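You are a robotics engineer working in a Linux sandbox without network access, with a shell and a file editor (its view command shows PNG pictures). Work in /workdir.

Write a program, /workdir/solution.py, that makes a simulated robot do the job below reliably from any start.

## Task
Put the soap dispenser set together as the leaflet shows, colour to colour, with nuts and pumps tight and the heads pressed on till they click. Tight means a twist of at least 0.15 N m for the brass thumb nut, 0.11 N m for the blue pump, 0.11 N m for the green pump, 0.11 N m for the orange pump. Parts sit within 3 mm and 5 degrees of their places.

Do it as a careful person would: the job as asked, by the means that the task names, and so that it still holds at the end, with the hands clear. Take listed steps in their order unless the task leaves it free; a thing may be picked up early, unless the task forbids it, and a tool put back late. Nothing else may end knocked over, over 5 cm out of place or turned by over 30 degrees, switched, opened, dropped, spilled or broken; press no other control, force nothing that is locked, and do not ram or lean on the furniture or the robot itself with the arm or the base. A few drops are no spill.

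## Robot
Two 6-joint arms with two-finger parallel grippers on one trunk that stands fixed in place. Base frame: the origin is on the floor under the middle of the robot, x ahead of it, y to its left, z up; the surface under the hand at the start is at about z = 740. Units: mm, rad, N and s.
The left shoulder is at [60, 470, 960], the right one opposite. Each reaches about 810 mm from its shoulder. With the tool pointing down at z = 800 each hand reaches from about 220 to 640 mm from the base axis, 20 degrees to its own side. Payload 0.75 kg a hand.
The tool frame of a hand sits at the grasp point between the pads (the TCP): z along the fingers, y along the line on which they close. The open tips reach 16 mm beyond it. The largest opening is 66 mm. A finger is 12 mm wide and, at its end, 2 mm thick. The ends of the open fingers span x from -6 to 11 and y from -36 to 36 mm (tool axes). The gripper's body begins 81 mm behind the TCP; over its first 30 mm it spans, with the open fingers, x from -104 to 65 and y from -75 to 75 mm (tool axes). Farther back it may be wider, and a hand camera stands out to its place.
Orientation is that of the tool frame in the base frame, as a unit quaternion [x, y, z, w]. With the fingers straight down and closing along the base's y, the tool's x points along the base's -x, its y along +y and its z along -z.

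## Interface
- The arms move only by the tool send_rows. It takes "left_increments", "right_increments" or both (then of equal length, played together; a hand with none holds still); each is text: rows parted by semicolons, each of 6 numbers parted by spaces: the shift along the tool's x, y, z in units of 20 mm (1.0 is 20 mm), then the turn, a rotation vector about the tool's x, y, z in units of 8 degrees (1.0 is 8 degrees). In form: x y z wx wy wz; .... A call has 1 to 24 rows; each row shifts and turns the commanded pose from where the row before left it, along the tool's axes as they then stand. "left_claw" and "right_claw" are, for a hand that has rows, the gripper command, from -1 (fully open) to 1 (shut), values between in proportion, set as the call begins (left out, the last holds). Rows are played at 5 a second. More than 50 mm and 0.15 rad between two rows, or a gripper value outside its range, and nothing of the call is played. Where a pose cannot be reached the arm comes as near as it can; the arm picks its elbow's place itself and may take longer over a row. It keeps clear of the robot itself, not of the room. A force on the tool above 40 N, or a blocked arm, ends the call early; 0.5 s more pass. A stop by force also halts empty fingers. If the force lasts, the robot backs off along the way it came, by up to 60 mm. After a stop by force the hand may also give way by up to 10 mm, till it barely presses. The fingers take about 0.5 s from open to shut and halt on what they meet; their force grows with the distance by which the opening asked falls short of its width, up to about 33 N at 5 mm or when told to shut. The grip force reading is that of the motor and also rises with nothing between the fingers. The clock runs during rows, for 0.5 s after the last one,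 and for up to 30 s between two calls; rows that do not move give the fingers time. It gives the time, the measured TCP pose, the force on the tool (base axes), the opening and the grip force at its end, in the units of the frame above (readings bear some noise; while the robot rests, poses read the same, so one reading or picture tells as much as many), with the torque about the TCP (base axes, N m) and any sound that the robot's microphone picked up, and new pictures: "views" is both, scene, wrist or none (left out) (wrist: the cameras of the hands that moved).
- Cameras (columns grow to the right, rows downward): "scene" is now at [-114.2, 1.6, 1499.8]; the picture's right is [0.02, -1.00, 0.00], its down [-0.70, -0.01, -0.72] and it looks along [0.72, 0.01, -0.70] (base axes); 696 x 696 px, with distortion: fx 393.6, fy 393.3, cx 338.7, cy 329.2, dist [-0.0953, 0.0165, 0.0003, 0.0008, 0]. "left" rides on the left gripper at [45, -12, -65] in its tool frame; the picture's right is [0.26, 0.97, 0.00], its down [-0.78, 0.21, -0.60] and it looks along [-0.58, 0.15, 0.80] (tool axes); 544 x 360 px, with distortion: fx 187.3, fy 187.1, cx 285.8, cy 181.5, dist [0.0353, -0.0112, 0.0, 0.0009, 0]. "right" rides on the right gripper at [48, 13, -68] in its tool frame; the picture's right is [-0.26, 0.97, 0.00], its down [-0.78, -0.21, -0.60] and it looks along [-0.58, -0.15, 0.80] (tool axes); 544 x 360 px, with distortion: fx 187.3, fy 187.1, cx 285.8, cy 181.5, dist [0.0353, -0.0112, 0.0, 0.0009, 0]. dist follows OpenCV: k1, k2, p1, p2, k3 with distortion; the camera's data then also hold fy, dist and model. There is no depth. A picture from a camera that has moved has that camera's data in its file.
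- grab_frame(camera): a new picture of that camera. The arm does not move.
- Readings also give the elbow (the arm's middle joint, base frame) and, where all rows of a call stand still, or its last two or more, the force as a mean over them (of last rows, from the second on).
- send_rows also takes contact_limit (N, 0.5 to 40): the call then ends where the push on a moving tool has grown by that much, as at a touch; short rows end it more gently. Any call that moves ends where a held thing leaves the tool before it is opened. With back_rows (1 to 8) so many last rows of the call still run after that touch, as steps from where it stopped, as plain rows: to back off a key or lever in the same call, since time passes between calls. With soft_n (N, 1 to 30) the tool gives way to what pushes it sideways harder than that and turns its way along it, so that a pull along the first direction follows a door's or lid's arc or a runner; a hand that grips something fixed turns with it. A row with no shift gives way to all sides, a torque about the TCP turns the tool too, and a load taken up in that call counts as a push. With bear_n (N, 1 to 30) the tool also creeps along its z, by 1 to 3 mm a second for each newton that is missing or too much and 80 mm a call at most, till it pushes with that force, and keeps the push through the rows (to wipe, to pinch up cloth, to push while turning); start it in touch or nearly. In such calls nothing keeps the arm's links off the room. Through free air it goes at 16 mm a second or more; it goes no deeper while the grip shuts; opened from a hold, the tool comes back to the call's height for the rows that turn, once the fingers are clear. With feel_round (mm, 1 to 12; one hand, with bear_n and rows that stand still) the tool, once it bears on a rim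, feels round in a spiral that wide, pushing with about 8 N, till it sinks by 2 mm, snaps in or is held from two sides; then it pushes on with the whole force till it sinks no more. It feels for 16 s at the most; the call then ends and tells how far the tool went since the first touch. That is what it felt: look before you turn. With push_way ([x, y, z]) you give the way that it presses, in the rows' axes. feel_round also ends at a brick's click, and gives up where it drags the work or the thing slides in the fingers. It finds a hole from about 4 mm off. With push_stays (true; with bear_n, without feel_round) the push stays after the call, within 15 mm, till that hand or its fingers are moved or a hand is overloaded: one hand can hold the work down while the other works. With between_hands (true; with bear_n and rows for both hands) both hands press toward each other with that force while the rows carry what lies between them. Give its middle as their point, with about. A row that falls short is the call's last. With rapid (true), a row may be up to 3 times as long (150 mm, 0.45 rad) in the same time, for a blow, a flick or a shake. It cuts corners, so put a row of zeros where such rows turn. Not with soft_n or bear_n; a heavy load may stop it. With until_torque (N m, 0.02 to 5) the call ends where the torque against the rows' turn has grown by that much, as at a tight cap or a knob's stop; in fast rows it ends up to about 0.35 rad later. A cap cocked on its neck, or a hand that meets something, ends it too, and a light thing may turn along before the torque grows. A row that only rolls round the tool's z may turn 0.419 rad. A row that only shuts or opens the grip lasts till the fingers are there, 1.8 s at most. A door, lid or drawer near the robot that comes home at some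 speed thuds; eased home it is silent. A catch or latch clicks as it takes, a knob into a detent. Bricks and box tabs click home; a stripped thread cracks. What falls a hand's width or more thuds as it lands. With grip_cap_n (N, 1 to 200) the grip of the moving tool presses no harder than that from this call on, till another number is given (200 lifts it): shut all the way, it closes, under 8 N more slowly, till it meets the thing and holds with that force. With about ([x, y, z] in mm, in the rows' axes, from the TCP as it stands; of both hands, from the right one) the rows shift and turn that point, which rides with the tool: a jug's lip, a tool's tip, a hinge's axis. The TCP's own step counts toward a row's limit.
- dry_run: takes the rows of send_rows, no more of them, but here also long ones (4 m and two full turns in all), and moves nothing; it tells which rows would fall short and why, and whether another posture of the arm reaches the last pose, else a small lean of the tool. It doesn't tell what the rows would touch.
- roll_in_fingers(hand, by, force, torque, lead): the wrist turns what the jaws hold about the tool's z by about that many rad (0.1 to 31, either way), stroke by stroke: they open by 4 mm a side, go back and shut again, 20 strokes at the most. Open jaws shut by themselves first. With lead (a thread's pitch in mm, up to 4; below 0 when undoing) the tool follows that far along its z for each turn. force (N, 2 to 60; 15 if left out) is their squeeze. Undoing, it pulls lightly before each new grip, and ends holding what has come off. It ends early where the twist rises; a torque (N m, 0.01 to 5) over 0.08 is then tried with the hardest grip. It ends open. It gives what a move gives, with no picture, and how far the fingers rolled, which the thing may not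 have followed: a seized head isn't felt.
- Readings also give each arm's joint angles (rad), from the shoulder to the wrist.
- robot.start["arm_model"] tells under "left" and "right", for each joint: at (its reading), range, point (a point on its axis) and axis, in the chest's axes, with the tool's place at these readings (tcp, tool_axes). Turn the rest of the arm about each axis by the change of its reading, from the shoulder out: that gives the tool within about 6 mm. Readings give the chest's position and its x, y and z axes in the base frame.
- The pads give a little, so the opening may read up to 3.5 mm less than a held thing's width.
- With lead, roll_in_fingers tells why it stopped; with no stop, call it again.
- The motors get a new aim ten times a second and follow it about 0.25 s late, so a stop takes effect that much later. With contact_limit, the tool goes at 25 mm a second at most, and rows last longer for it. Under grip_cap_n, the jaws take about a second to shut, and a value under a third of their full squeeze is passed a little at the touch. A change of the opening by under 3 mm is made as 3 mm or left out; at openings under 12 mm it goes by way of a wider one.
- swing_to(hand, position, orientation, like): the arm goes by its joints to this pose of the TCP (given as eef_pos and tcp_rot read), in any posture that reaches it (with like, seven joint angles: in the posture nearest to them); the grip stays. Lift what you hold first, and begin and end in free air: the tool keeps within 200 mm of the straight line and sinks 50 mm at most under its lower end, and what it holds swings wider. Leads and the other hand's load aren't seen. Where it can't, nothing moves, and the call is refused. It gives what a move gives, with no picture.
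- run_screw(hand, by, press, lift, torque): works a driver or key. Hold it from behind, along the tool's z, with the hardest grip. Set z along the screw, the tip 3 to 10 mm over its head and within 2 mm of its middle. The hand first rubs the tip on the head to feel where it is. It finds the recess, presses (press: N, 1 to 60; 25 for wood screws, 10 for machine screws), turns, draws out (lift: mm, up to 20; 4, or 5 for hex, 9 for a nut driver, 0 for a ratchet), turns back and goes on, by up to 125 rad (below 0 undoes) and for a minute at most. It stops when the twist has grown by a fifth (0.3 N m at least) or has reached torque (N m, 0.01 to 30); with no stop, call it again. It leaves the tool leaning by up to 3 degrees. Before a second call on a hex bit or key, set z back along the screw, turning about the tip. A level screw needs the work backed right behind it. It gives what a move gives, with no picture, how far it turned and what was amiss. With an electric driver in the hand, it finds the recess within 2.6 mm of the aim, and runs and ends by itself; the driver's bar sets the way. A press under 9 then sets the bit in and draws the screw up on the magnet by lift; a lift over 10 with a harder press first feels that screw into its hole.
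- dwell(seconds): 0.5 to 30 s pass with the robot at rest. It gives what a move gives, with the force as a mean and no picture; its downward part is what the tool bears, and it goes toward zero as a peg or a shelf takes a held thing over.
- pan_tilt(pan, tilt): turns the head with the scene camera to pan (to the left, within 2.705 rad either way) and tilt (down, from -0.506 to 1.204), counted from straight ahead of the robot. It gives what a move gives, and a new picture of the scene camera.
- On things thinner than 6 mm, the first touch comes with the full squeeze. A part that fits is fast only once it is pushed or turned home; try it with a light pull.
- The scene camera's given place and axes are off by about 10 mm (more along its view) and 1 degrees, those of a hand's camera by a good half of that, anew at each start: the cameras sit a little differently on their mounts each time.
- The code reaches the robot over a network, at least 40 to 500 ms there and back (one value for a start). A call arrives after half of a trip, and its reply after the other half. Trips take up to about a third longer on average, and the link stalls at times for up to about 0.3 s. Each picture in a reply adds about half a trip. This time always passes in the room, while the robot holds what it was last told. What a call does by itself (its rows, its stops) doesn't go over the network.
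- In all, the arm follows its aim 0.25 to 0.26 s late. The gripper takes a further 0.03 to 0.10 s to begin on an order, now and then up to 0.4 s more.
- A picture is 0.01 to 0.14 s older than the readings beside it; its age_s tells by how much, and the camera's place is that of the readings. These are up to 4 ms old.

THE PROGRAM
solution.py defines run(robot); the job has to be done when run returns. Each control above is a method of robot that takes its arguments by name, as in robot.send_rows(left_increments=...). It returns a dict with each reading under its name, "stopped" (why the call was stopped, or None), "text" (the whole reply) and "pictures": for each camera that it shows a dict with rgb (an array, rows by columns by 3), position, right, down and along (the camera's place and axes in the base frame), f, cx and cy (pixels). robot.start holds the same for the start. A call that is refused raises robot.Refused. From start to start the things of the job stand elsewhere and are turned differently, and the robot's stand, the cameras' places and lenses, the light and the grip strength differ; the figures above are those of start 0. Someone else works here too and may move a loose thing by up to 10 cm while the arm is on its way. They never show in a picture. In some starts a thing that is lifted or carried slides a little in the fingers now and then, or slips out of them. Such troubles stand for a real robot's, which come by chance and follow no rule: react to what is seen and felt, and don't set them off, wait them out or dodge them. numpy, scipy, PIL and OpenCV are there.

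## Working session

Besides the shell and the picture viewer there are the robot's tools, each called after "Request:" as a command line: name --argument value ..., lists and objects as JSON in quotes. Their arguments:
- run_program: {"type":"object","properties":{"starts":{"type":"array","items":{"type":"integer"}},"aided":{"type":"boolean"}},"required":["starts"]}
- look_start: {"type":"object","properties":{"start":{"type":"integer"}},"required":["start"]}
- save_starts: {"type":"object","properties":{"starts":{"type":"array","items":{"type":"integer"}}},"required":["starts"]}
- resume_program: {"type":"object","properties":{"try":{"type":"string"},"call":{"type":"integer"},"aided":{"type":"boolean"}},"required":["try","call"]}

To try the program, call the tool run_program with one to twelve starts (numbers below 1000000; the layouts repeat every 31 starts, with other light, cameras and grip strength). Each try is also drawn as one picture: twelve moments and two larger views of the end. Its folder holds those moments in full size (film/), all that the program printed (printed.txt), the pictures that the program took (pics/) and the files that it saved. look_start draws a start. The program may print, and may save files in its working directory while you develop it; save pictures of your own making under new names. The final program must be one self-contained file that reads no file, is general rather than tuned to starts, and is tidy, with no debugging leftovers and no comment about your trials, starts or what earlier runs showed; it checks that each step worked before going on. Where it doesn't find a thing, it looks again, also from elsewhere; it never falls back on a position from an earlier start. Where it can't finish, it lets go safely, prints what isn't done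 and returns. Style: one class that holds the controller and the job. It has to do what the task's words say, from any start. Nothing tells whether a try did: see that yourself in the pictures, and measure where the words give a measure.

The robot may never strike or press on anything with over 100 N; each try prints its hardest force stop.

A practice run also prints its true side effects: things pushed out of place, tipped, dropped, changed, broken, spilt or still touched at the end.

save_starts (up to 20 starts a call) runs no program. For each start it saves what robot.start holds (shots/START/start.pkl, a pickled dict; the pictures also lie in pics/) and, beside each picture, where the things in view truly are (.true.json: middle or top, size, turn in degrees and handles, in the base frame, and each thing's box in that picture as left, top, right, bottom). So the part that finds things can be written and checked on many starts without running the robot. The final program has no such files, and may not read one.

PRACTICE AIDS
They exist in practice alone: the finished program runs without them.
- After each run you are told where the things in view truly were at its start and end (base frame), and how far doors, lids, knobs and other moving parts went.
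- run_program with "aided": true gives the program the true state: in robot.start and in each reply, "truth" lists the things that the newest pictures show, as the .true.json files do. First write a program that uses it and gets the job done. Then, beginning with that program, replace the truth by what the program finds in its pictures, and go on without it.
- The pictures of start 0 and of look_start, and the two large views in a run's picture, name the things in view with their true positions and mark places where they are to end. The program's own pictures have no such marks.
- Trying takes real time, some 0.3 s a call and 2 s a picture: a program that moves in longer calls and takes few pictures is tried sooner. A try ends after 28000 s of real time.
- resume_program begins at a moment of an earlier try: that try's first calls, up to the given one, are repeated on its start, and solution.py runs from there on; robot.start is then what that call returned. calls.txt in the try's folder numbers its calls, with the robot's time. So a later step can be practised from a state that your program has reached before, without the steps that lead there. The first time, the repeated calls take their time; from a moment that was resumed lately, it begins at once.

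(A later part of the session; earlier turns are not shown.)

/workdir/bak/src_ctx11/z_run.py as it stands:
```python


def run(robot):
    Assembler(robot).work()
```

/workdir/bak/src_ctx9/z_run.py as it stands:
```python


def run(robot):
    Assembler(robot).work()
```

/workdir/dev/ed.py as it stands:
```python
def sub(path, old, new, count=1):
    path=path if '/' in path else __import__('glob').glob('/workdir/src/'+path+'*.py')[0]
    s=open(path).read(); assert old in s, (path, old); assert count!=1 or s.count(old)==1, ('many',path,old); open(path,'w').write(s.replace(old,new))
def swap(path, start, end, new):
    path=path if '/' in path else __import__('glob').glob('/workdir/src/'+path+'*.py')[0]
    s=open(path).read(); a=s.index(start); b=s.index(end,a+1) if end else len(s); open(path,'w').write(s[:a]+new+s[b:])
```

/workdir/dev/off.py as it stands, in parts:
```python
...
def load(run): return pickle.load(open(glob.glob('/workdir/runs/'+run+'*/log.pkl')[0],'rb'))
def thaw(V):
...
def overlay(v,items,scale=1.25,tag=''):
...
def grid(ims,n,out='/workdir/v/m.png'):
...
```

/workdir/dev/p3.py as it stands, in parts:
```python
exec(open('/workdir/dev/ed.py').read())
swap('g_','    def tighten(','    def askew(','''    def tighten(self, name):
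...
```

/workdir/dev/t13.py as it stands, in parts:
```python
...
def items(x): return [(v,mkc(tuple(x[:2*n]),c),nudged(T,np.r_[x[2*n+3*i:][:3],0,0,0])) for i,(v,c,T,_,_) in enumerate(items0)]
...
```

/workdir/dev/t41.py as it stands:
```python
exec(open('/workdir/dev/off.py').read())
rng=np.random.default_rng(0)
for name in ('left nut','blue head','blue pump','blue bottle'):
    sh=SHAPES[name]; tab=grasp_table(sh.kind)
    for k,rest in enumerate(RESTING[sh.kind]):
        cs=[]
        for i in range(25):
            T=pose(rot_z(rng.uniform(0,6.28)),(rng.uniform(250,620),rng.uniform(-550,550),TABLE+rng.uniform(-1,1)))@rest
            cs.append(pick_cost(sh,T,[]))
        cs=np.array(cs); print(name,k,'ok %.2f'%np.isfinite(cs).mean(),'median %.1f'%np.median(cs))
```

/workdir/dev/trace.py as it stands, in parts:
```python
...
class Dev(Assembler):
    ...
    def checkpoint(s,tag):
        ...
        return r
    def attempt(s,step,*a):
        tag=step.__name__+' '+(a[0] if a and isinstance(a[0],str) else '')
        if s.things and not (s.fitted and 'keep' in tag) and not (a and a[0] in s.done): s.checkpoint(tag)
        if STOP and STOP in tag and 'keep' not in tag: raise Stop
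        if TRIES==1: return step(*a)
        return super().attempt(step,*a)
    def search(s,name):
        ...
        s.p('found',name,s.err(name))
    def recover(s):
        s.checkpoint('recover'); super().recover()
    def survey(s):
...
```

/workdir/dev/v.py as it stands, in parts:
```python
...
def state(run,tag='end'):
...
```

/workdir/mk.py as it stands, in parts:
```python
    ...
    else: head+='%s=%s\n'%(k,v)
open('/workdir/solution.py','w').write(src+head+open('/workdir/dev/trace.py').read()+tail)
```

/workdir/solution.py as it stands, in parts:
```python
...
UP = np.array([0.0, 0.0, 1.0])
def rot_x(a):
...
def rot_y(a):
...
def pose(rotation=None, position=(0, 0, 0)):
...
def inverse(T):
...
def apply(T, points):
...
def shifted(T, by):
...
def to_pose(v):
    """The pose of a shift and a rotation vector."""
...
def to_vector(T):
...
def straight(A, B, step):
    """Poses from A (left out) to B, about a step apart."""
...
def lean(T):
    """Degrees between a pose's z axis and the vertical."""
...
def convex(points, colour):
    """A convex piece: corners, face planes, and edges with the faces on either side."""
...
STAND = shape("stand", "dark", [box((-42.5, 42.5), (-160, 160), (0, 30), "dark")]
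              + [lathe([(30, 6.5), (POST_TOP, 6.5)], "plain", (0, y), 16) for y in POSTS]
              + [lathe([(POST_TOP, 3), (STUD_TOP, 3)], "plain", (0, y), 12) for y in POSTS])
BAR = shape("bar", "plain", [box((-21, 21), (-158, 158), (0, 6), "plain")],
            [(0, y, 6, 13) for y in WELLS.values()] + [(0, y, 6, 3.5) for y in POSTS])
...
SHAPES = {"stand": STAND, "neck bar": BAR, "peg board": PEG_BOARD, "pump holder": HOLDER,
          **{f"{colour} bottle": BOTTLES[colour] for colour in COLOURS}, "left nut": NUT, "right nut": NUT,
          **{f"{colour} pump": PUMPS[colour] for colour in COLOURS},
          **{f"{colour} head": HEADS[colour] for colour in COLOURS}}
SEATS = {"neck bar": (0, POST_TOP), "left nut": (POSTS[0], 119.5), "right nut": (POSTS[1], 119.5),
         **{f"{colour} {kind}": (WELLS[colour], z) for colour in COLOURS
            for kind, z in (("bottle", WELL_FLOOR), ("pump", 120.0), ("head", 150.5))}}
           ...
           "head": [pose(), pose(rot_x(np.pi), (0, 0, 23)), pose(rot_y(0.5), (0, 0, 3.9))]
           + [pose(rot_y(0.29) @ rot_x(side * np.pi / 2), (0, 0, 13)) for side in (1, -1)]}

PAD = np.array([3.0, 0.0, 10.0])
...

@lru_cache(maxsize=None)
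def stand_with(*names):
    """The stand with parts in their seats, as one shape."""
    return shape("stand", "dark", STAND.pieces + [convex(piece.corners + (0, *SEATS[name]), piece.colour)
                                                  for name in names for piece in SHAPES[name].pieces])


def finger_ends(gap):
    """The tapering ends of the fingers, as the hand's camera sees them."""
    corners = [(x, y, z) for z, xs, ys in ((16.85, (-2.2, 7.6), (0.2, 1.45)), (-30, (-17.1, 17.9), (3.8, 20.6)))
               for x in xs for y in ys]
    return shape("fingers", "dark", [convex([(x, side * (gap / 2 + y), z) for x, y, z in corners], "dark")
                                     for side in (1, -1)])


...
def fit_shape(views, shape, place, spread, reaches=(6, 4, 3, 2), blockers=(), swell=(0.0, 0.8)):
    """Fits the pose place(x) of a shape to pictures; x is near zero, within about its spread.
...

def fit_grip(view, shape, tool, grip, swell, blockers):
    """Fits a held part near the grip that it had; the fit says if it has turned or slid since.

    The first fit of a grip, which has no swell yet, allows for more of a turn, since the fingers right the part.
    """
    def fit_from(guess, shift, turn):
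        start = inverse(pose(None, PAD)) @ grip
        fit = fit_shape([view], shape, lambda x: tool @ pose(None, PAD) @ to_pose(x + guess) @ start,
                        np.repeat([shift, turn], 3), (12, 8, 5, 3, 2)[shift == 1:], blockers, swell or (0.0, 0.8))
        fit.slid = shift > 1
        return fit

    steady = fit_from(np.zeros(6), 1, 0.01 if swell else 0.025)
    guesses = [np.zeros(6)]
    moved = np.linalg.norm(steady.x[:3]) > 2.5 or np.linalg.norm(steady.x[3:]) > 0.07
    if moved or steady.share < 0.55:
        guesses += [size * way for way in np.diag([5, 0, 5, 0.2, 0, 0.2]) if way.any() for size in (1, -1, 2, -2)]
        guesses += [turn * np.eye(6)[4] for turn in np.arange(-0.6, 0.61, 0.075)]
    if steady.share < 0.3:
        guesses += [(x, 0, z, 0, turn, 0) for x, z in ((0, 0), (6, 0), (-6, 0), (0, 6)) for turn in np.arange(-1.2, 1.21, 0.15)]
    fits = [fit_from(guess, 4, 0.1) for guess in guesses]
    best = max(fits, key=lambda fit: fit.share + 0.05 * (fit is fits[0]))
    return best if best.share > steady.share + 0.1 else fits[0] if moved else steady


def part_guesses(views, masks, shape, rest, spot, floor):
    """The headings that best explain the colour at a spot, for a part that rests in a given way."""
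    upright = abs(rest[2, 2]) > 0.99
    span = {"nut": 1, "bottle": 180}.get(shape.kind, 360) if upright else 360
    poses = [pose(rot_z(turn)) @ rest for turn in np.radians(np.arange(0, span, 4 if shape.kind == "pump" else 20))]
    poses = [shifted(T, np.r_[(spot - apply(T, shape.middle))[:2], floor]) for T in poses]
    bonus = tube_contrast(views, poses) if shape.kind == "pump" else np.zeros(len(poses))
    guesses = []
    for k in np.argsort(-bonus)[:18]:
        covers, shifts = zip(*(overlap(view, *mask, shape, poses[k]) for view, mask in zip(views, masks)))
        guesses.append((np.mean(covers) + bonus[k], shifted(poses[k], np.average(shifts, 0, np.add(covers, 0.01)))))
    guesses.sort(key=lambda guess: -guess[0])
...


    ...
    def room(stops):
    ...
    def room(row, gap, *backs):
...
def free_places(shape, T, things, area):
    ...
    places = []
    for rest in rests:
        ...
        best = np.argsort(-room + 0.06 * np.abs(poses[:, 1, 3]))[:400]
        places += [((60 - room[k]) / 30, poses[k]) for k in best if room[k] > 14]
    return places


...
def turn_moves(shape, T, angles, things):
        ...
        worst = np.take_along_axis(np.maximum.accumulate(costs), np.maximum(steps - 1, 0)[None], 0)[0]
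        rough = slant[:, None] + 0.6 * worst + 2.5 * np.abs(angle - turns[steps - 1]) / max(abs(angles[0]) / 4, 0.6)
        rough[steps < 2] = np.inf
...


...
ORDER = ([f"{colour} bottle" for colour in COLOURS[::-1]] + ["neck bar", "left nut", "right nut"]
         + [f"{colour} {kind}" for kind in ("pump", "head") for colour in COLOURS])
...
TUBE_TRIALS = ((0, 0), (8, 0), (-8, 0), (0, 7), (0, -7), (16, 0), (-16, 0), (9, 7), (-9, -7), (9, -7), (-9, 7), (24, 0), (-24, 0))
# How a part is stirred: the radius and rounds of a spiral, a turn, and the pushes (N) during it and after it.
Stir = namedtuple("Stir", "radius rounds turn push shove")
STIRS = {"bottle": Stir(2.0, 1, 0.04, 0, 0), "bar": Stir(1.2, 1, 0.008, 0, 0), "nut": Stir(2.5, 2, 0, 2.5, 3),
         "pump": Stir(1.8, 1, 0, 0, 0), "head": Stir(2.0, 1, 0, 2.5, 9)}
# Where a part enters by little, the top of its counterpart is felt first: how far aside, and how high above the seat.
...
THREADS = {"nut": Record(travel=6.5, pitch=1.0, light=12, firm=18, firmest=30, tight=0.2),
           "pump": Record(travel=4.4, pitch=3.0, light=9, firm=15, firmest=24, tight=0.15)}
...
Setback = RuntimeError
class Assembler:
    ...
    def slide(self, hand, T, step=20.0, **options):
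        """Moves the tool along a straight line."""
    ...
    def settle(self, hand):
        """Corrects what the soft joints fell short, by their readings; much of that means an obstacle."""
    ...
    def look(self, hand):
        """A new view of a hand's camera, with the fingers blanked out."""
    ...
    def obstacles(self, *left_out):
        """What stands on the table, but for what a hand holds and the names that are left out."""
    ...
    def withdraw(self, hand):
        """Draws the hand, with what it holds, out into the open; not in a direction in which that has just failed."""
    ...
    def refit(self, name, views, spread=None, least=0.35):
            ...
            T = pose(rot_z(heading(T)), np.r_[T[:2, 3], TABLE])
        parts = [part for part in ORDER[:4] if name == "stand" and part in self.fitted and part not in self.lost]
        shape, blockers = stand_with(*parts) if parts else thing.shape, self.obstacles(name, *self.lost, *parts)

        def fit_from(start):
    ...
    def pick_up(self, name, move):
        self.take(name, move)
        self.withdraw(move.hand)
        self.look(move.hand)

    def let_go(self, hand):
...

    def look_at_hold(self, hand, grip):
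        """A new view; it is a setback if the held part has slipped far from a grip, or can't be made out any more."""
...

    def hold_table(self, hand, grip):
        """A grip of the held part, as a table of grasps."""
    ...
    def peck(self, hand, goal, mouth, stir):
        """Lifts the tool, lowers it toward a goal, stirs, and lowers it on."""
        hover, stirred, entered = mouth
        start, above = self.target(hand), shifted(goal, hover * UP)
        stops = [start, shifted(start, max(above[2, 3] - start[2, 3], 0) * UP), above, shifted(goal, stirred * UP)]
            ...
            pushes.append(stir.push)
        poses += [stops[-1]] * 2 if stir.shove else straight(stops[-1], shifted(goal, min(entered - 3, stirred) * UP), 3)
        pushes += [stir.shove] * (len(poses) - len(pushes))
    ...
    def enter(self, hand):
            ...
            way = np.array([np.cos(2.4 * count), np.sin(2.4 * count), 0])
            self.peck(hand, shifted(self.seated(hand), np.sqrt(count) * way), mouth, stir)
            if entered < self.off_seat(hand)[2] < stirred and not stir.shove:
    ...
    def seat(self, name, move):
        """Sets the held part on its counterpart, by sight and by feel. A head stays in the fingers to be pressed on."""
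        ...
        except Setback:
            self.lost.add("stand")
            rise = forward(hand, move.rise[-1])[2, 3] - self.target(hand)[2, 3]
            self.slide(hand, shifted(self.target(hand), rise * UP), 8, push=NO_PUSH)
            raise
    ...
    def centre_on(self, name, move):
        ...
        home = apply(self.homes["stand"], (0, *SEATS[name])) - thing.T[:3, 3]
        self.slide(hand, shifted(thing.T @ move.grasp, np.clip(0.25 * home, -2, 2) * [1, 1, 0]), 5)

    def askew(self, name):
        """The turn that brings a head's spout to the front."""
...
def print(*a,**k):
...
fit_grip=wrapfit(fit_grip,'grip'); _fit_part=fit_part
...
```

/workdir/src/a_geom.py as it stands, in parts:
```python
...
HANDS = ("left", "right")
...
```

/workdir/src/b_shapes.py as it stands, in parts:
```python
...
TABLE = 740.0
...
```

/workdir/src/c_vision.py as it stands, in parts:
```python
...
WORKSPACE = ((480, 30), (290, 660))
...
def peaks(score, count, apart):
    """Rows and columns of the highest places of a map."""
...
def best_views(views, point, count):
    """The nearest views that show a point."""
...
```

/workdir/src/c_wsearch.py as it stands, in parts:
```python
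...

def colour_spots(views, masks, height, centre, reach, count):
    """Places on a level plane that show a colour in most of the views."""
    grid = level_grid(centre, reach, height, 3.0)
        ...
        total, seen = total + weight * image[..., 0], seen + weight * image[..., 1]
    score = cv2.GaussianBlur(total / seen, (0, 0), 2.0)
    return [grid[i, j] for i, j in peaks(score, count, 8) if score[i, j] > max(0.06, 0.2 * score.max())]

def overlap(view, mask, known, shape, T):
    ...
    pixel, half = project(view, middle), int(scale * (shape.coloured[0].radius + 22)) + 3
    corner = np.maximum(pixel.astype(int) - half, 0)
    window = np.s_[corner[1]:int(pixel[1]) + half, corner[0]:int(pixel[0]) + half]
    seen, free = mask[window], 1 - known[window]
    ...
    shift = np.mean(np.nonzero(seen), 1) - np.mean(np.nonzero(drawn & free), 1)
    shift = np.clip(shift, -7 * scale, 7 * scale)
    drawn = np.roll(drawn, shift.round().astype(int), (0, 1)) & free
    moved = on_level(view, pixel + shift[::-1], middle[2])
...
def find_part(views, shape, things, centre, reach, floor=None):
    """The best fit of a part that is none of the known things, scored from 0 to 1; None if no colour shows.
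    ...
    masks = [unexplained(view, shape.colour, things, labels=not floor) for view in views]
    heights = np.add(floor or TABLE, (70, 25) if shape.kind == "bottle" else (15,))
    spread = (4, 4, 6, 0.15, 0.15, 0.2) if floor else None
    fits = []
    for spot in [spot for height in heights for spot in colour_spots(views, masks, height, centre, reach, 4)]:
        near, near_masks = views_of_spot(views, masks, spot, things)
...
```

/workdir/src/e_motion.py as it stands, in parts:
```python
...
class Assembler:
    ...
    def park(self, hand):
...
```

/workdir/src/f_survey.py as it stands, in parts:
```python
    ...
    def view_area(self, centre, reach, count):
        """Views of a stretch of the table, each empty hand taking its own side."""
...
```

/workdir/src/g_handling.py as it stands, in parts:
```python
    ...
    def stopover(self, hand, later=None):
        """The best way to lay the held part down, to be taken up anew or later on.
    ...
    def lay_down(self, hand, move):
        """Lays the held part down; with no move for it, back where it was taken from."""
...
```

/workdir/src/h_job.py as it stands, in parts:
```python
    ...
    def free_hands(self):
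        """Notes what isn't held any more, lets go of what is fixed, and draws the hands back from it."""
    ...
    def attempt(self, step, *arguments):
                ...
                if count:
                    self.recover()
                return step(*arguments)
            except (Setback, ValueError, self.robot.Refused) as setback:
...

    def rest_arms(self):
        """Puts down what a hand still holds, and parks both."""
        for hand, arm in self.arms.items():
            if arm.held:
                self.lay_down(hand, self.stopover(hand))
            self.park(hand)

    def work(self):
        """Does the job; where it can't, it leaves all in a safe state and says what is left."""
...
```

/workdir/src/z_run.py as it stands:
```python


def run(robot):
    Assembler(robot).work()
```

```bash
cd /workdir && cat > /tmp/e1.py <<'E'
exec(open('dev/ed.py').read())
# head rest poses
sub('b','''           + [pose(rot_y(0.29) @ rot_x(side * np.pi / 2), (0, 0, 13)) for side in (1, -1)]}''',
'''           + [pose(rot_y(0.29) @ rot_x(side * roll), (0, 0, z)) for roll, z in ((np.pi / 2, 13), (1.19, 7.5)) for side in (1, -1)]}''')
swap('b','@lru_cache(maxsize=None)\ndef stand_with','def finger_ends','''@lru_cache(maxsize=None)
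def stand_with(*parts):
    """The stand as one shape with parts, each given by its name and by how far it has sunk into its seat."""
    return shape("stand", "dark", STAND.pieces + [convex(piece.corners + (0, *SEATS[name]) - sunk * UP, piece.colour)
                                                  for name, sunk in parts for piece in SHAPES[name].coloured])


''')
sub('g','''        parts = [part for part in ORDER[:4] if name == "stand" and part in self.fitted and part not in self.lost]
        shape, blockers = stand_with(*parts) if parts else thing.shape, self.obstacles(name, *self.lost, *parts)
''','''        parts = [part for part in self.fitted if name == "stand" and part not in self.lost and SHAPES[part].kind != "head"
                 and (part in self.fast or SHAPES[part].kind not in THREADS)]
        shape = stand_with(*((part, self.sunk[part]) for part in parts)) if parts else thing.shape
        blockers = self.obstacles(name, *self.lost, *parts)
''')
swap('c_wsearch','def fit_grip','def part_guesses','''def fit_grip(view, shape, tool, grip, swell, blockers):
    """Fits a held part near the grip that it had; the fit says if it has turned or slid since.

    A part slides mostly up or down. The first fit of a grip, which has no swell yet, allows for more of a turn,
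    since the fingers right the part; of those that lie flat on the table only pumps and heads move much in that.
    """
    def fit_from(guess, shifts, turn, reaches=(12, 8, 5, 3, 2)):
        pads, start = tool @ pose(None, PAD), inverse(pose(None, PAD)) @ grip
        fit = fit_shape([view], shape, lambda x: shifted(pads @ to_pose(np.r_[0, 0, 0, x[3:]] + guess) @ start, x[:3]),
                        np.r_[shifts, [turn] * 3], reaches, blockers, swell or (0.0, 0.8))
        fit.slid = turn > 0.05
        return fit

    steady = fit_from(np.zeros(6), (1, 1, 1), 0.01 if swell else 0.025, (8, 5, 3, 2))
    if not swell and shape.kind not in ("pump", "head") and steady.share > 0.45:
        return steady
    guesses = [np.zeros(6)]
    moved = np.linalg.norm(steady.x[:3]) > 2.5 or np.linalg.norm(steady.x[3:]) > 0.07
    if (moved or steady.share < 0.55) and shape is not BAR:
        guesses += [size * way for way in np.diag([5, 0, 5, 0.2, 0, 0.2]) if way.any() for size in (1, -1, 2, -2)]
        guesses += [turn * np.eye(6)[4] for turn in np.arange(-0.6, 0.61, 0.075)]
    if steady.share < 0.3 and shape is not BAR:
        guesses += [(x, 0, z, 0, turn, 0) for x, z in ((0, 0), (6, 0), (-6, 0), (0, 6)) for turn in np.arange(-1.2, 1.21, 0.15)]
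    fits = [fit_from(guess, (2.5, 2.5, 5) if swell else (4, 4, 3), 0.1) for guess in guesses]
    best = max(fits, key=lambda fit: fit.share + 0.05 * (fit is fits[0]))
    return best if best.share > steady.share + (0.15 if shape is BAR else 0.1) else fits[0] if moved else steady


''')
sub('d','''        places += [((60 - room[k]) / 30, poses[k]) for k in best if room[k] > 14]''',
'''        wobbly = 10 < lean(rest) < 45
        places += [((60 - room[k]) / 30 + wobbly, poses[k]) for k in best if room[k] > 14]''')
sub('d','rough = slant[:, None] + 0.6 * worst +','rough = slant[:, None] + worst +')
sub('g','''        self.slide(hand, shifted(thing.T @ move.grasp, np.clip(0.25 * home, -2, 2) * [1, 1, 0]), 5)
''','''        self.slide(hand, shifted(thing.T @ move.grasp, np.clip(0.25 * home, -2, 2) * [1, 1, 0]), 5)
        self.settle(hand)
''')
swap('g','    def look_at_hold','    def hold_table','''    def give_up_hold(self, hand):
        """Marks a hold as unfit for seating, so that the part is taken anew; False if that was tried often enough."""
        move = self.arms[hand].hold.move
        if not move.fits or len(self.failed) > 3:
            return False
        move.fits = False
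        self.failed.append(move)
        return True

    def look_at_hold(self, hand, grip):
        """A new view; it is a setback if the held part has slipped far from a grip, or its hold can't be trusted."""
        view, arm = self.look(hand), self.arms[hand]
        slid = np.linalg.norm(apply(arm.grip @ arm.hold.move.grasp, PAD) - PAD)
        if (arm.hold.unseen > 1 or slid > 7.5) and self.give_up_hold(hand):
            raise Setback(f"the {arm.held} isn't held well enough")
        slip = to_vector(pose(None, -PAD) @ arm.grip @ inverse(grip) @ pose(None, PAD))
        if np.linalg.norm(slip[:3]) > 7 or np.linalg.norm(slip[3:]) > 0.2:
            raise Setback(f"the {arm.held} has slipped in the fingers")
        return view

''')
sub('g','''        self.withdraw(move.hand)
        self.look(move.hand)
''','''        self.withdraw(move.hand)
        self.look_at_hold(move.hand, self.arms[move.hand].grip)
''')
sub('g','''            self.lost.add("stand")
            rise =''','''            self.lost.add("stand")
            self.give_up_hold(hand)
            rise =''')
sub('g','straight(stops[-1], shifted(goal, min(entered - 3, stirred) * UP), 3)','straight(stops[-1], shifted(goal, (stirred - 3) * UP), 3)')
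sub('g','        hover, stirred, entered = mouth\n        start, above','        hover, stirred, _ = mouth\n        start, above')
sub('g','np.sqrt(count) * way), mouth, stir)','stir.apart * np.sqrt(count) * way), mouth, stir)')
sub('e','''# How a part is stirred: the radius and rounds of a spiral, a turn, and the pushes (N) during it and after it.
Stir = namedtuple("Stir", "radius rounds turn push shove")
STIRS = {"bottle": Stir(2.0, 1, 0.04, 0, 0), "bar": Stir(1.2, 1, 0.008, 0, 0), "nut": Stir(2.5, 2, 0, 2.5, 3),
         "pump": Stir(1.8, 1, 0, 0, 0), "head": Stir(2.0, 1, 0, 2.5, 9)}''',
'''# How far apart a part is tried, and how it is stirred: the radius and rounds of a spiral, a turn,
# and the pushes (N) during it and after it.
Stir = namedtuple("Stir", "apart radius rounds turn push shove")
STIRS = {"bottle": Stir(2, 2.0, 1, 0.04, 0, 0), "bar": Stir(1, 1.2, 1, 0.008, 0, 0), "nut": Stir(1, 2.5, 2, 0, 2.5, 3),
         "pump": Stir(1, 1.8, 1, 0, 0, 0), "head": Stir(1, 2.0, 1, 0, 2.5, 9)}''')
E
python /tmp/e1.py && ./mk.py final && python dev/lint.py solution.py; python dev/t41.py 2>&1 | tail -20; grep -h "peck" runs/061_start1{17,18,21,22}/trace.txt | wc -l; python - <<'E'
import glob,re,collections
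# number of pecks per seat, by kind
C=collections.defaultdict(list)
for f in sorted(glob.glob('/workdir/runs/0[56]*/trace.txt')):
    if f.split('/')[-2]<'052': continue
    cur=None
    for l in open(f):
        m=re.match(r'\s*\d+ SEAT (\w+) (\w+)',l)
        if m: cur=m.group(2); C[cur].append(0)
        elif ' peck ' in l and cur: C[cur][-1]+=1
for k,v in C.items(): print(k,sorted(collections.Counter(v).items()))
E
```

```text
undefined []
unused ['__init__', '_', 'run']
self calls missing set()
long [352, 1944] lines 2422
left nut 0 ok 1.00 median 1.7
left nut 1 ok 1.00 median 5.1
left nut 2 ok 1.00 median 1.7
blue head 0 ok 1.00 median 1.1
blue head 1 ok 1.00 median 1.0
blue head 2 ok 1.00 median 0.9
blue head 3 ok 1.00 median 1.9
blue head 4 ok 1.00 median 2.0
blue head 5 ok 0.88 median 7.8
blue head 6 ok 0.76 median 8.5
blue pump 0 ok 1.00 median 1.2
blue pump 1 ok 1.00 median 1.1
blue bottle 0 ok 1.00 median 0.5
blue bottle 1 ok 0.88 median 0.7
121
bottle [(0, 2), (1, 107), (2, 4), (4, 3), (8, 1), (12, 1), (15, 2)]
bar [(0, 1), (1, 22), (2, 4), (4, 5), (5, 4), (8, 2), (9, 1), (13, 1), (15, 1)]
nut [(0, 1), (2, 68), (3, 4), (5, 2), (7, 1), (9, 1), (12, 1)]
pump [(0, 3), (1, 46), (2, 39), (3, 9), (4, 4), (7, 2), (10, 1), (11, 1), (13, 1), (15, 1)]
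head [(0, 3), (2, 80), (3, 4), (4, 2), (5, 1), (7, 3), (13, 1), (18, 2), (19, 2)]
```

```bash
cd /workdir && cat > /tmp/e2.py <<'E'
exec(open('dev/ed.py').read())
swap('h','    def recover','    def attempt','''    def empty_hands(self, kept=None):
        for hand, arm in self.arms.items():
            if arm.held not in (None, kept):
                self.lay_down(hand, self.stopover(hand))

    def recover(self, subject=None):
        """After a setback: gets the hands clear, looks for what has got away, and puts down all but the step's subject."""
        self.free_hands()
        for name in sorted(self.lost, key=list(SHAPES).index):
            self.search(name)
        self.empty_hands(subject)

''')
sub('h','                    self.recover()\n','                    self.recover(*arguments)\n')
swap('h','    def rest_arms','    def work','''    def rest_arms(self):
        self.empty_hands()
        for hand in HANDS:
            self.park(hand)

''')
s=open('dev/trace.py').read()
s=s.replace("def recover(s):\n        s.checkpoint('recover'); super().recover()","def recover(s,*a):\n        s.checkpoint('recover'); super().recover(*a)")
open('dev/trace.py','w').write(s)
E
python /tmp/e2.py; cat dev/x5.py; cat dev/off.py | head -40
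cat > dev/x6.py <<'E'
def run(robot):
    x=Dev(robot); name='orange bottle'; VS=[]
    x.free_hands(); x.floor=TABLE+120
    th=x.things[name]
    for centre,reach,count in [(apply(th.T,th.shape.middle)[:2],(130,130),5),(*WORKSPACE,11)]:
        vs=x.view_area(centre,reach,count); out=[]
        for v in vs:
            c=Record(**vars(v)); c.layers={}; c.rgb=v.rgb.clip(0,255).round().astype('uint8'); out.append(c)
        VS.append((centre,reach,out))
    pickle.dump((VS,x.truth),open('log.pkl','wb')); x.checkpoint('end')
E
./mk.py TRIES=6 from=061_start104:00508 with=dev/x6.py
```

```text
_enter=Dev.enter
def _e(s,hand): raise Stop
Dev.enter=_e
import pickle,sys,glob,time,json
for f in sorted(glob.glob('/workdir/src/[a-y]_*.py')): pass
exec(''.join(open(f).read() for f in sorted(glob.glob('/workdir/src/[a-y]_*.py')))+open('/workdir/dev/cal.py').read()+open('/workdir/dev/lab.py').read())
np.set_printoptions(suppress=True,linewidth=190,precision=2)
def load(run): return pickle.load(open(glob.glob('/workdir/runs/'+run+'*/log.pkl')[0],'rb'))
def thaw(V):
    for v in V: v.rgb=v.rgb.astype('float32'); v.layers={}
    return V
def truth(start): return json.load(open(glob.glob('/workdir/shots/%d/pics/*scene.true.json'%start)[0]))['things']
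def image(v): return (255*(v.rgb[...,::-1].clip(0,255)/255)**.8).astype('uint8')
def overlay(v,items,scale=1.25,tag=''):
    im=cv2.resize(image(v),None,fx=scale,fy=scale,interpolation=cv2.INTER_CUBIC)
    for s,T in items:
        try: P,px,n,c=outline(v,s,T,spacing=3)
        except ValueError: continue
        for p in ((px+.5)*scale-.5).round().astype(int): cv2.circle(im,tuple(map(int,p)),0,(255,0,255),-1)
    cv2.putText(im,tag,(5,14),0,.5,(0,0,255)); return im
def draw(v,s,T,scale=3,pad=15,size=None,tag=''):
    P,px,n,c=outline(v,s,T,spacing=2); im=image(v)
    if not len(px): return np.zeros((10,10,3),'uint8')
    a=np.maximum(px.min(0)-pad,0).astype(int); b=(px.max(0)+pad).astype(int); im=im[a[1]:b[1],a[0]:b[0]]
    if size: scale=size/max(im.shape[:2])
    im=cv2.resize(im,None,fx=scale,fy=scale,interpolation=cv2.INTER_CUBIC)
    for p in ((px-a+.5)*scale-.5).round().astype(int): cv2.circle(im,tuple(map(int,p)),0,(255,0,255),-1)
    cv2.putText(im,tag,(3,12),0,.4,(0,0,255)); return im
def grid(ims,n,out='/workdir/v/m.png'):
    ims=list(ims); h=max(i.shape[0] for i in ims); w=max(i.shape[1] for i in ims)
    ims=[np.pad(i,((0,h-i.shape[0]),(0,w-i.shape[1]),(0,0))) for i in ims]; ims+=[ims[0]*0]*(-len(ims)%n)
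    cv2.imwrite(out,np.vstack([np.hstack(ims[i:i+n]) for i in range(0,len(ims),n)]))
resume 061_start104 call ['240'] state_00508.8_recover.pkl
```

Request:
resume_program --try "061_start104" --call 240 --aided true

```text
start 104: the program ran to its end; ended at 626 s after 71 calls; force stops 0; side effects: none; picture: runs/062_start104/film.png
truly, at the start (base frame, mm): neck bar middle [353.0, 42.0, 759.0], turned -74.0 degrees; blue dispenser bottle middle [576.0, 191.0, 800.0], turned 151.0 degrees; green dispenser bottle middle [622.0, -24.0, 800.0], turned -19.0 degrees; orange dispenser bottle middle [458.0, 353.0, 800.0], turned 14.0 degrees; brass thumb nut middle [392.0, 288.0, 748.0], turned -172.0 degrees; brass thumb nut middle [484.0, 171.0, 748.0], turned 85.0 degrees; blue pump middle [454.0, -372.0, 754.0], turned 89.0 degrees; blue pump head middle [310.0, -246.0, 751.0], turned -100.0 degrees; green pump middle [487.0, -444.0, 754.0], turned -180.0 degrees; green pump head middle [633.0, -284.0, 751.0], turned -139.0 degrees; orange pump middle [681.0, -159.0, 754.0], turned -63.0 degrees; orange pump head middle [621.0, -368.0, 751.0], turned -47.0 degrees; bar rest middle [353.0, 42.0, 748.0], turned -74.0 degrees; dispenser stand middle [518.0, -50.0, 803.0], turned -90.0 degrees; peg board middle [398.0, -360.0, 752.0], turned -90.0 degrees; pump holder middle [538.0, -370.0, 794.0], turned -90.0 degrees
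truly, at the end (base frame, mm): neck bar middle [353.0, 42.0, 759.0], turned -74.0 degrees; blue dispenser bottle middle [576.0, 191.0, 800.0], turned 151.0 degrees; green dispenser bottle middle [623.0, -19.0, 800.0], turned -13.0 degrees; orange dispenser bottle middle [630.0, -115.0, 763.0], turned 162.0 degrees; brass thumb nut middle [392.0, 288.0, 748.0], turned -172.0 degrees; brass thumb nut middle [484.0, 171.0, 748.0], turned 85.0 degrees; blue pump middle [454.0, -372.0, 754.0], turned 89.0 degrees; blue pump head middle [310.0, -246.0, 751.0], turned -100.0 degrees; green pump middle [487.0, -444.0, 754.0], turned -180.0 degrees; green pump head middle [633.0, -284.0, 751.0], turned -139.0 degrees; orange pump middle [709.0, -162.0, 754.0], turned 0.0 degrees; orange pump head middle [621.0, -368.0, 751.0], turned -47.0 degrees; dispenser stand middle [518.0, -50.0, 803.0], turned -90.0 degrees; bar rest middle [353.0, 42.0, 748.0], turned -74.0 degrees; peg board middle [398.0, -360.0, 752.0], turned -90.0 degrees; pump holder middle [538.0, -370.0, 794.0], turned -90.0 degrees
```

```bash
cd /workdir && cat > dev/t46.py <<'E'
exec(open('/workdir/dev/v.py').read().split("if __name__")[0])
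VS,tr=load('062_start104'); S=state('062_start104')
name='orange bottle'; sh=SHAPES[name]
c,r,views=VS[0]; thaw(views); thaw(VS[1][2])
others=[t for k,t in S.things.items() if k!=name]
for vs,c,r in ((views,c,r),(views+VS[1][2],*VS[1][:2])):
    t0=time.time(); fit=find_part(vs,sh,others,c,r); print(len(vs),c,r,fit and (fit.score,fit.share,fit.cover,apply(fit.T,(0,0,60)),lean(fit.T),np.degrees(np.arctan2(fit.T[1,2],fit.T[0,2]))),time.time()-t0)
vs=best_views(views+VS[1][2],np.array([630,-115,763.]),4)
grid([overlay(v,[(sh,fit.T)],1.1) for v in vs],2)
E
python dev/t46.py
```

```text
5 [ 519.54 -133.94] (130, 130) (np.float64(0.585295207476223), np.float64(0.932751703304942), np.float64(0.5449792702958349), array([ 630.58, -114.9 ,  762.67]), np.float64(89.40608472906096), np.float64(-107.99009571905171)) 2.526995897293091
27 (480, 30) (290, 660) (np.float64(0.2979819424201808), np.float64(0.47501724864818434), np.float64(0.5446572418993916), array([648.05, -59.69, 762.89]), np.float64(89.88179147212873), np.float64(73.91617946115232)) 3.464268684387207
```

View /workdir/v/m.png

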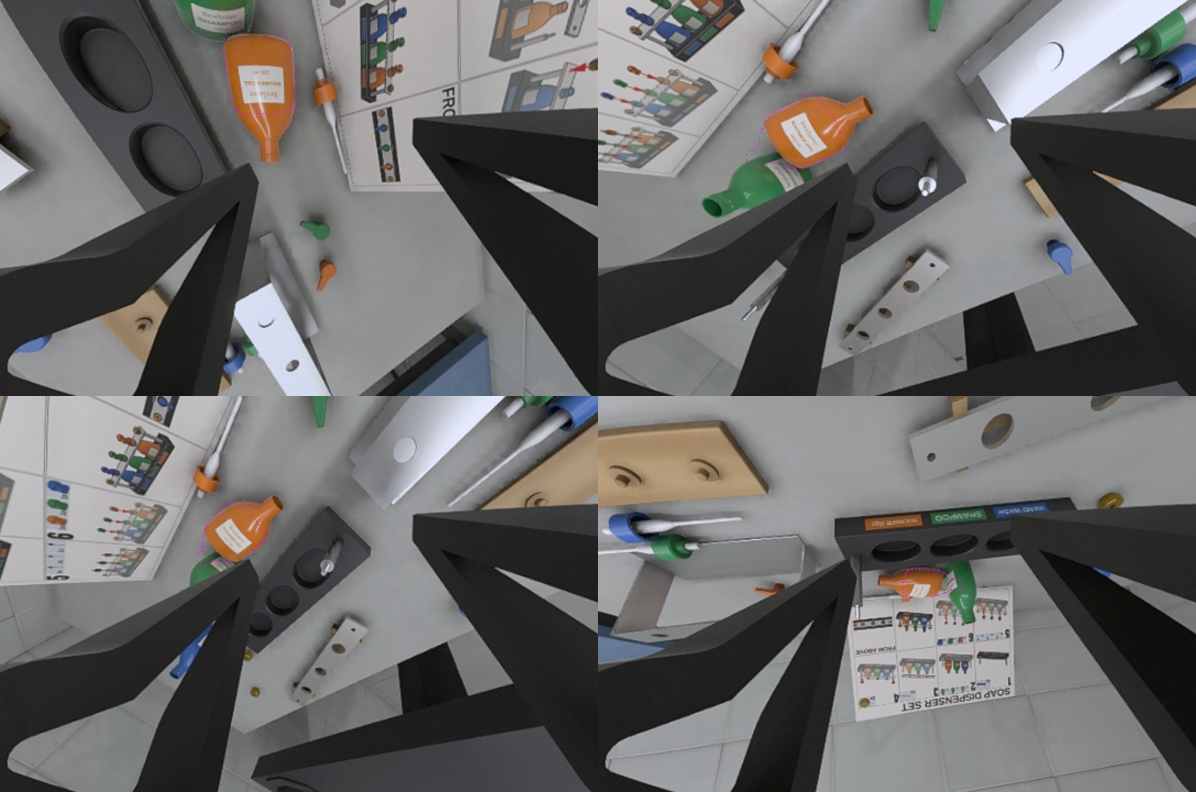

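```bash
cd /workdir && cat > /tmp/e3.py <<'E'
exec(open('dev/ed.py').read())
sub('c_wsearch','''def colour_spots(views, masks, height, centre, reach, count):
    """Places on a level plane that show a colour in most of the views."""''','''def colour_spots(views, masks, height, centre, reach, blur):
    """Places on a level plane that show a colour in most of the views."""''')
sub('c_wsearch','''    score = cv2.GaussianBlur(total / seen, (0, 0), 2.0)
    return [grid[i, j] for i, j in peaks(score, count, 8)''','''    score = cv2.GaussianBlur(total / seen, (0, 0), blur / 3)
    return [grid[i, j] for i, j in peaks(score, 4, 8)''')
sub('c_wsearch','''    shift = np.clip(shift, -7 * scale, 7 * scale)
''','''    shift = np.clip(shift, -most, most)
''')
sub('c_wsearch','''    corner = np.maximum(pixel.astype(int) - half, 0)
''','''    corner, most = np.maximum(pixel.astype(int) - half, 0), scale * (18 if shape.kind == "bottle" else 7)
''')
sub('c_wsearch','''    heights = np.add(floor or TABLE, (70, 25) if shape.kind == "bottle" else (15,))
''','''    levels = ((70, 6), (25, 6), (35, 20)) if shape.kind == "bottle" else ((15, 6),)
''')
sub('c_wsearch','''    for spot in [spot for height in heights for spot in colour_spots(views, masks, height, centre, reach, 4)]:''',
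'''    for spot in [spot for height, blur in levels
                 for spot in colour_spots(views, masks, (floor or TABLE) + height, centre, reach, blur)]:''')
E
python /tmp/e3.py; python dev/t46.py; cat dev/t45.py
```

```text
5 [ 519.54 -133.94] (130, 130) (np.float64(0.5766477408506618), np.float64(0.9323915462716678), np.float64(0.5294033485244407), array([ 630.6 , -114.88,  762.66]), np.float64(89.44926367833918), np.float64(-107.97727231063924)) 4.713817596435547
27 (480, 30) (290, 660) (np.float64(0.6124352058587559), np.float64(0.9371127339973915), np.float64(0.5911514595966486), array([ 630.97, -114.92,  762.34]), np.float64(89.85213436387981), np.float64(-107.83137093920367)) 6.272032022476196
# offline survey test: t45.py [metal] RUNGLOB..
exec(open('/workdir/dev/off.py').read())
import os
if 'metal' in sys.argv:
    for sh in PUMPS.values():
        for p in sh.pieces:
            if p.colour=='white': p.colour='metal'
ALL=[]; _fp=fit_part
def fit_part(*a,**k):
    f=_fp(*a,**k); ALL.append(f); return f
KINDS=[a for a in sys.argv if a in('nut','pump','head','bottle')] or ['nut','pump','head','bottle']
def one(run):
    out=[]; st=int(run.split('start')[1])%31
    V,Th,arms=pickle.load(open('/workdir/runs/'+run+'/log.pkl','rb')); thaw(V); Wd=pickle.load(open('/workdir/worlds/%d.pkl'%st,'rb'))
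    W=world(truth(st)); G=Th['stand']@inverse(W['dispenser stand'].T@pose(rot_z(round((heading(Th['stand'])-heading(W['dispenser stand'].T))/np.pi)*np.pi)))
    things={n:Record(shape=s,T=Wd[n]) for n,s in (('stand',STAND),('leaflet',LEAFLET),('neck bar',BAR),('peg board',PEG_BOARD),('pump holder',HOLDER))}
    for n,s in [(c+' dispenser bottle',BOTTLES[c]) for c in COLOURS]+[('nut1',NUT),('nut2',NUT)]+[(c+' pump',PUMPS[c]) for c in COLOURS]+[(c+' pump head',HEADS[c]) for c in COLOURS]:
        if s.kind not in KINDS: things[n]=Record(shape=s,T=Wd[n]); continue
        ALL.clear(); f=find_part(V,s,list(things.values()),*WORKSPACE); things[n]=Record(shape=s,T=f.T); c=(s.low+s.high)/2
        w=min((w for w in W.values() if w.shape is s),key=lambda w:np.linalg.norm(w.T[:3,3]-f.T[:3,3]),default=Record(T=inverse(G)@f.T))
        e=np.linalg.norm(apply(f.T,c)-apply(G@w.T,c)); dl=lean(f.T)-lean(w.T)
        riv=max([g.score for g in ALL if hasattr(g,'score') and np.linalg.norm(apply(g.T,s.middle)-apply(f.T,s.middle))<20 and np.arccos(min(1,g.T[:3,2]@f.T[:3,2]))>.4],default=0)
        out.append((s.kind,st,e,dl,f.score,riv))
    return out
from multiprocessing import Pool
runs=[os.path.basename(p) for p in sorted(glob.glob('/workdir/runs/03[3489]_*'))]
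with Pool(2) as p: R=sum(p.map(one,runs,1),[])
for k in KINDS:
    a=np.array([r[1:] for r in R if r[0]==k]); print(k,len(a),'err',np.percentile(a[:,1],[50,90,100]),'dlean',np.percentile(abs(a[:,2]),[50,90,100]),'score',np.percentile(a[:,3],[0,5,50]),'margin',np.sort(a[:,3]-a[:,4])[:8])
```

```bash
cd /workdir && time python dev/t45.py 2>&1 | tail
```

```text
nut 62 err [  1.06   2.79 271.21] dlean [0.06 0.11 0.13] score [0.51 0.59 0.75] margin [0.07 0.11 0.12 0.14 0.14 0.14 0.15 0.16]
pump 93 err [1.34 3.13 6.37] dlean [0.59 1.52 3.95] score [0.45 0.54 0.69] margin [0.16 0.27 0.27 0.27 0.3  0.32 0.34 0.34]
head 93 err [1.54 3.53 4.57] dlean [0.12 0.24 0.38] score [0.4  0.6  0.72] margin [0.11 0.12 0.15 0.17 0.2  0.23 0.24 0.24]
bottle 93 err [1.51 3.06 6.23] dlean [0.34 0.72 1.23] score [0.48 0.63 0.72] margin [0.48 0.53 0.61 0.61 0.61 0.63 0.64 0.65]
real	8m47.471s
user	16m21.953s
sys	0m37.978s
```

```bash
cd /workdir && ./mk.py TRIES=6
```

```text
(no output)
```

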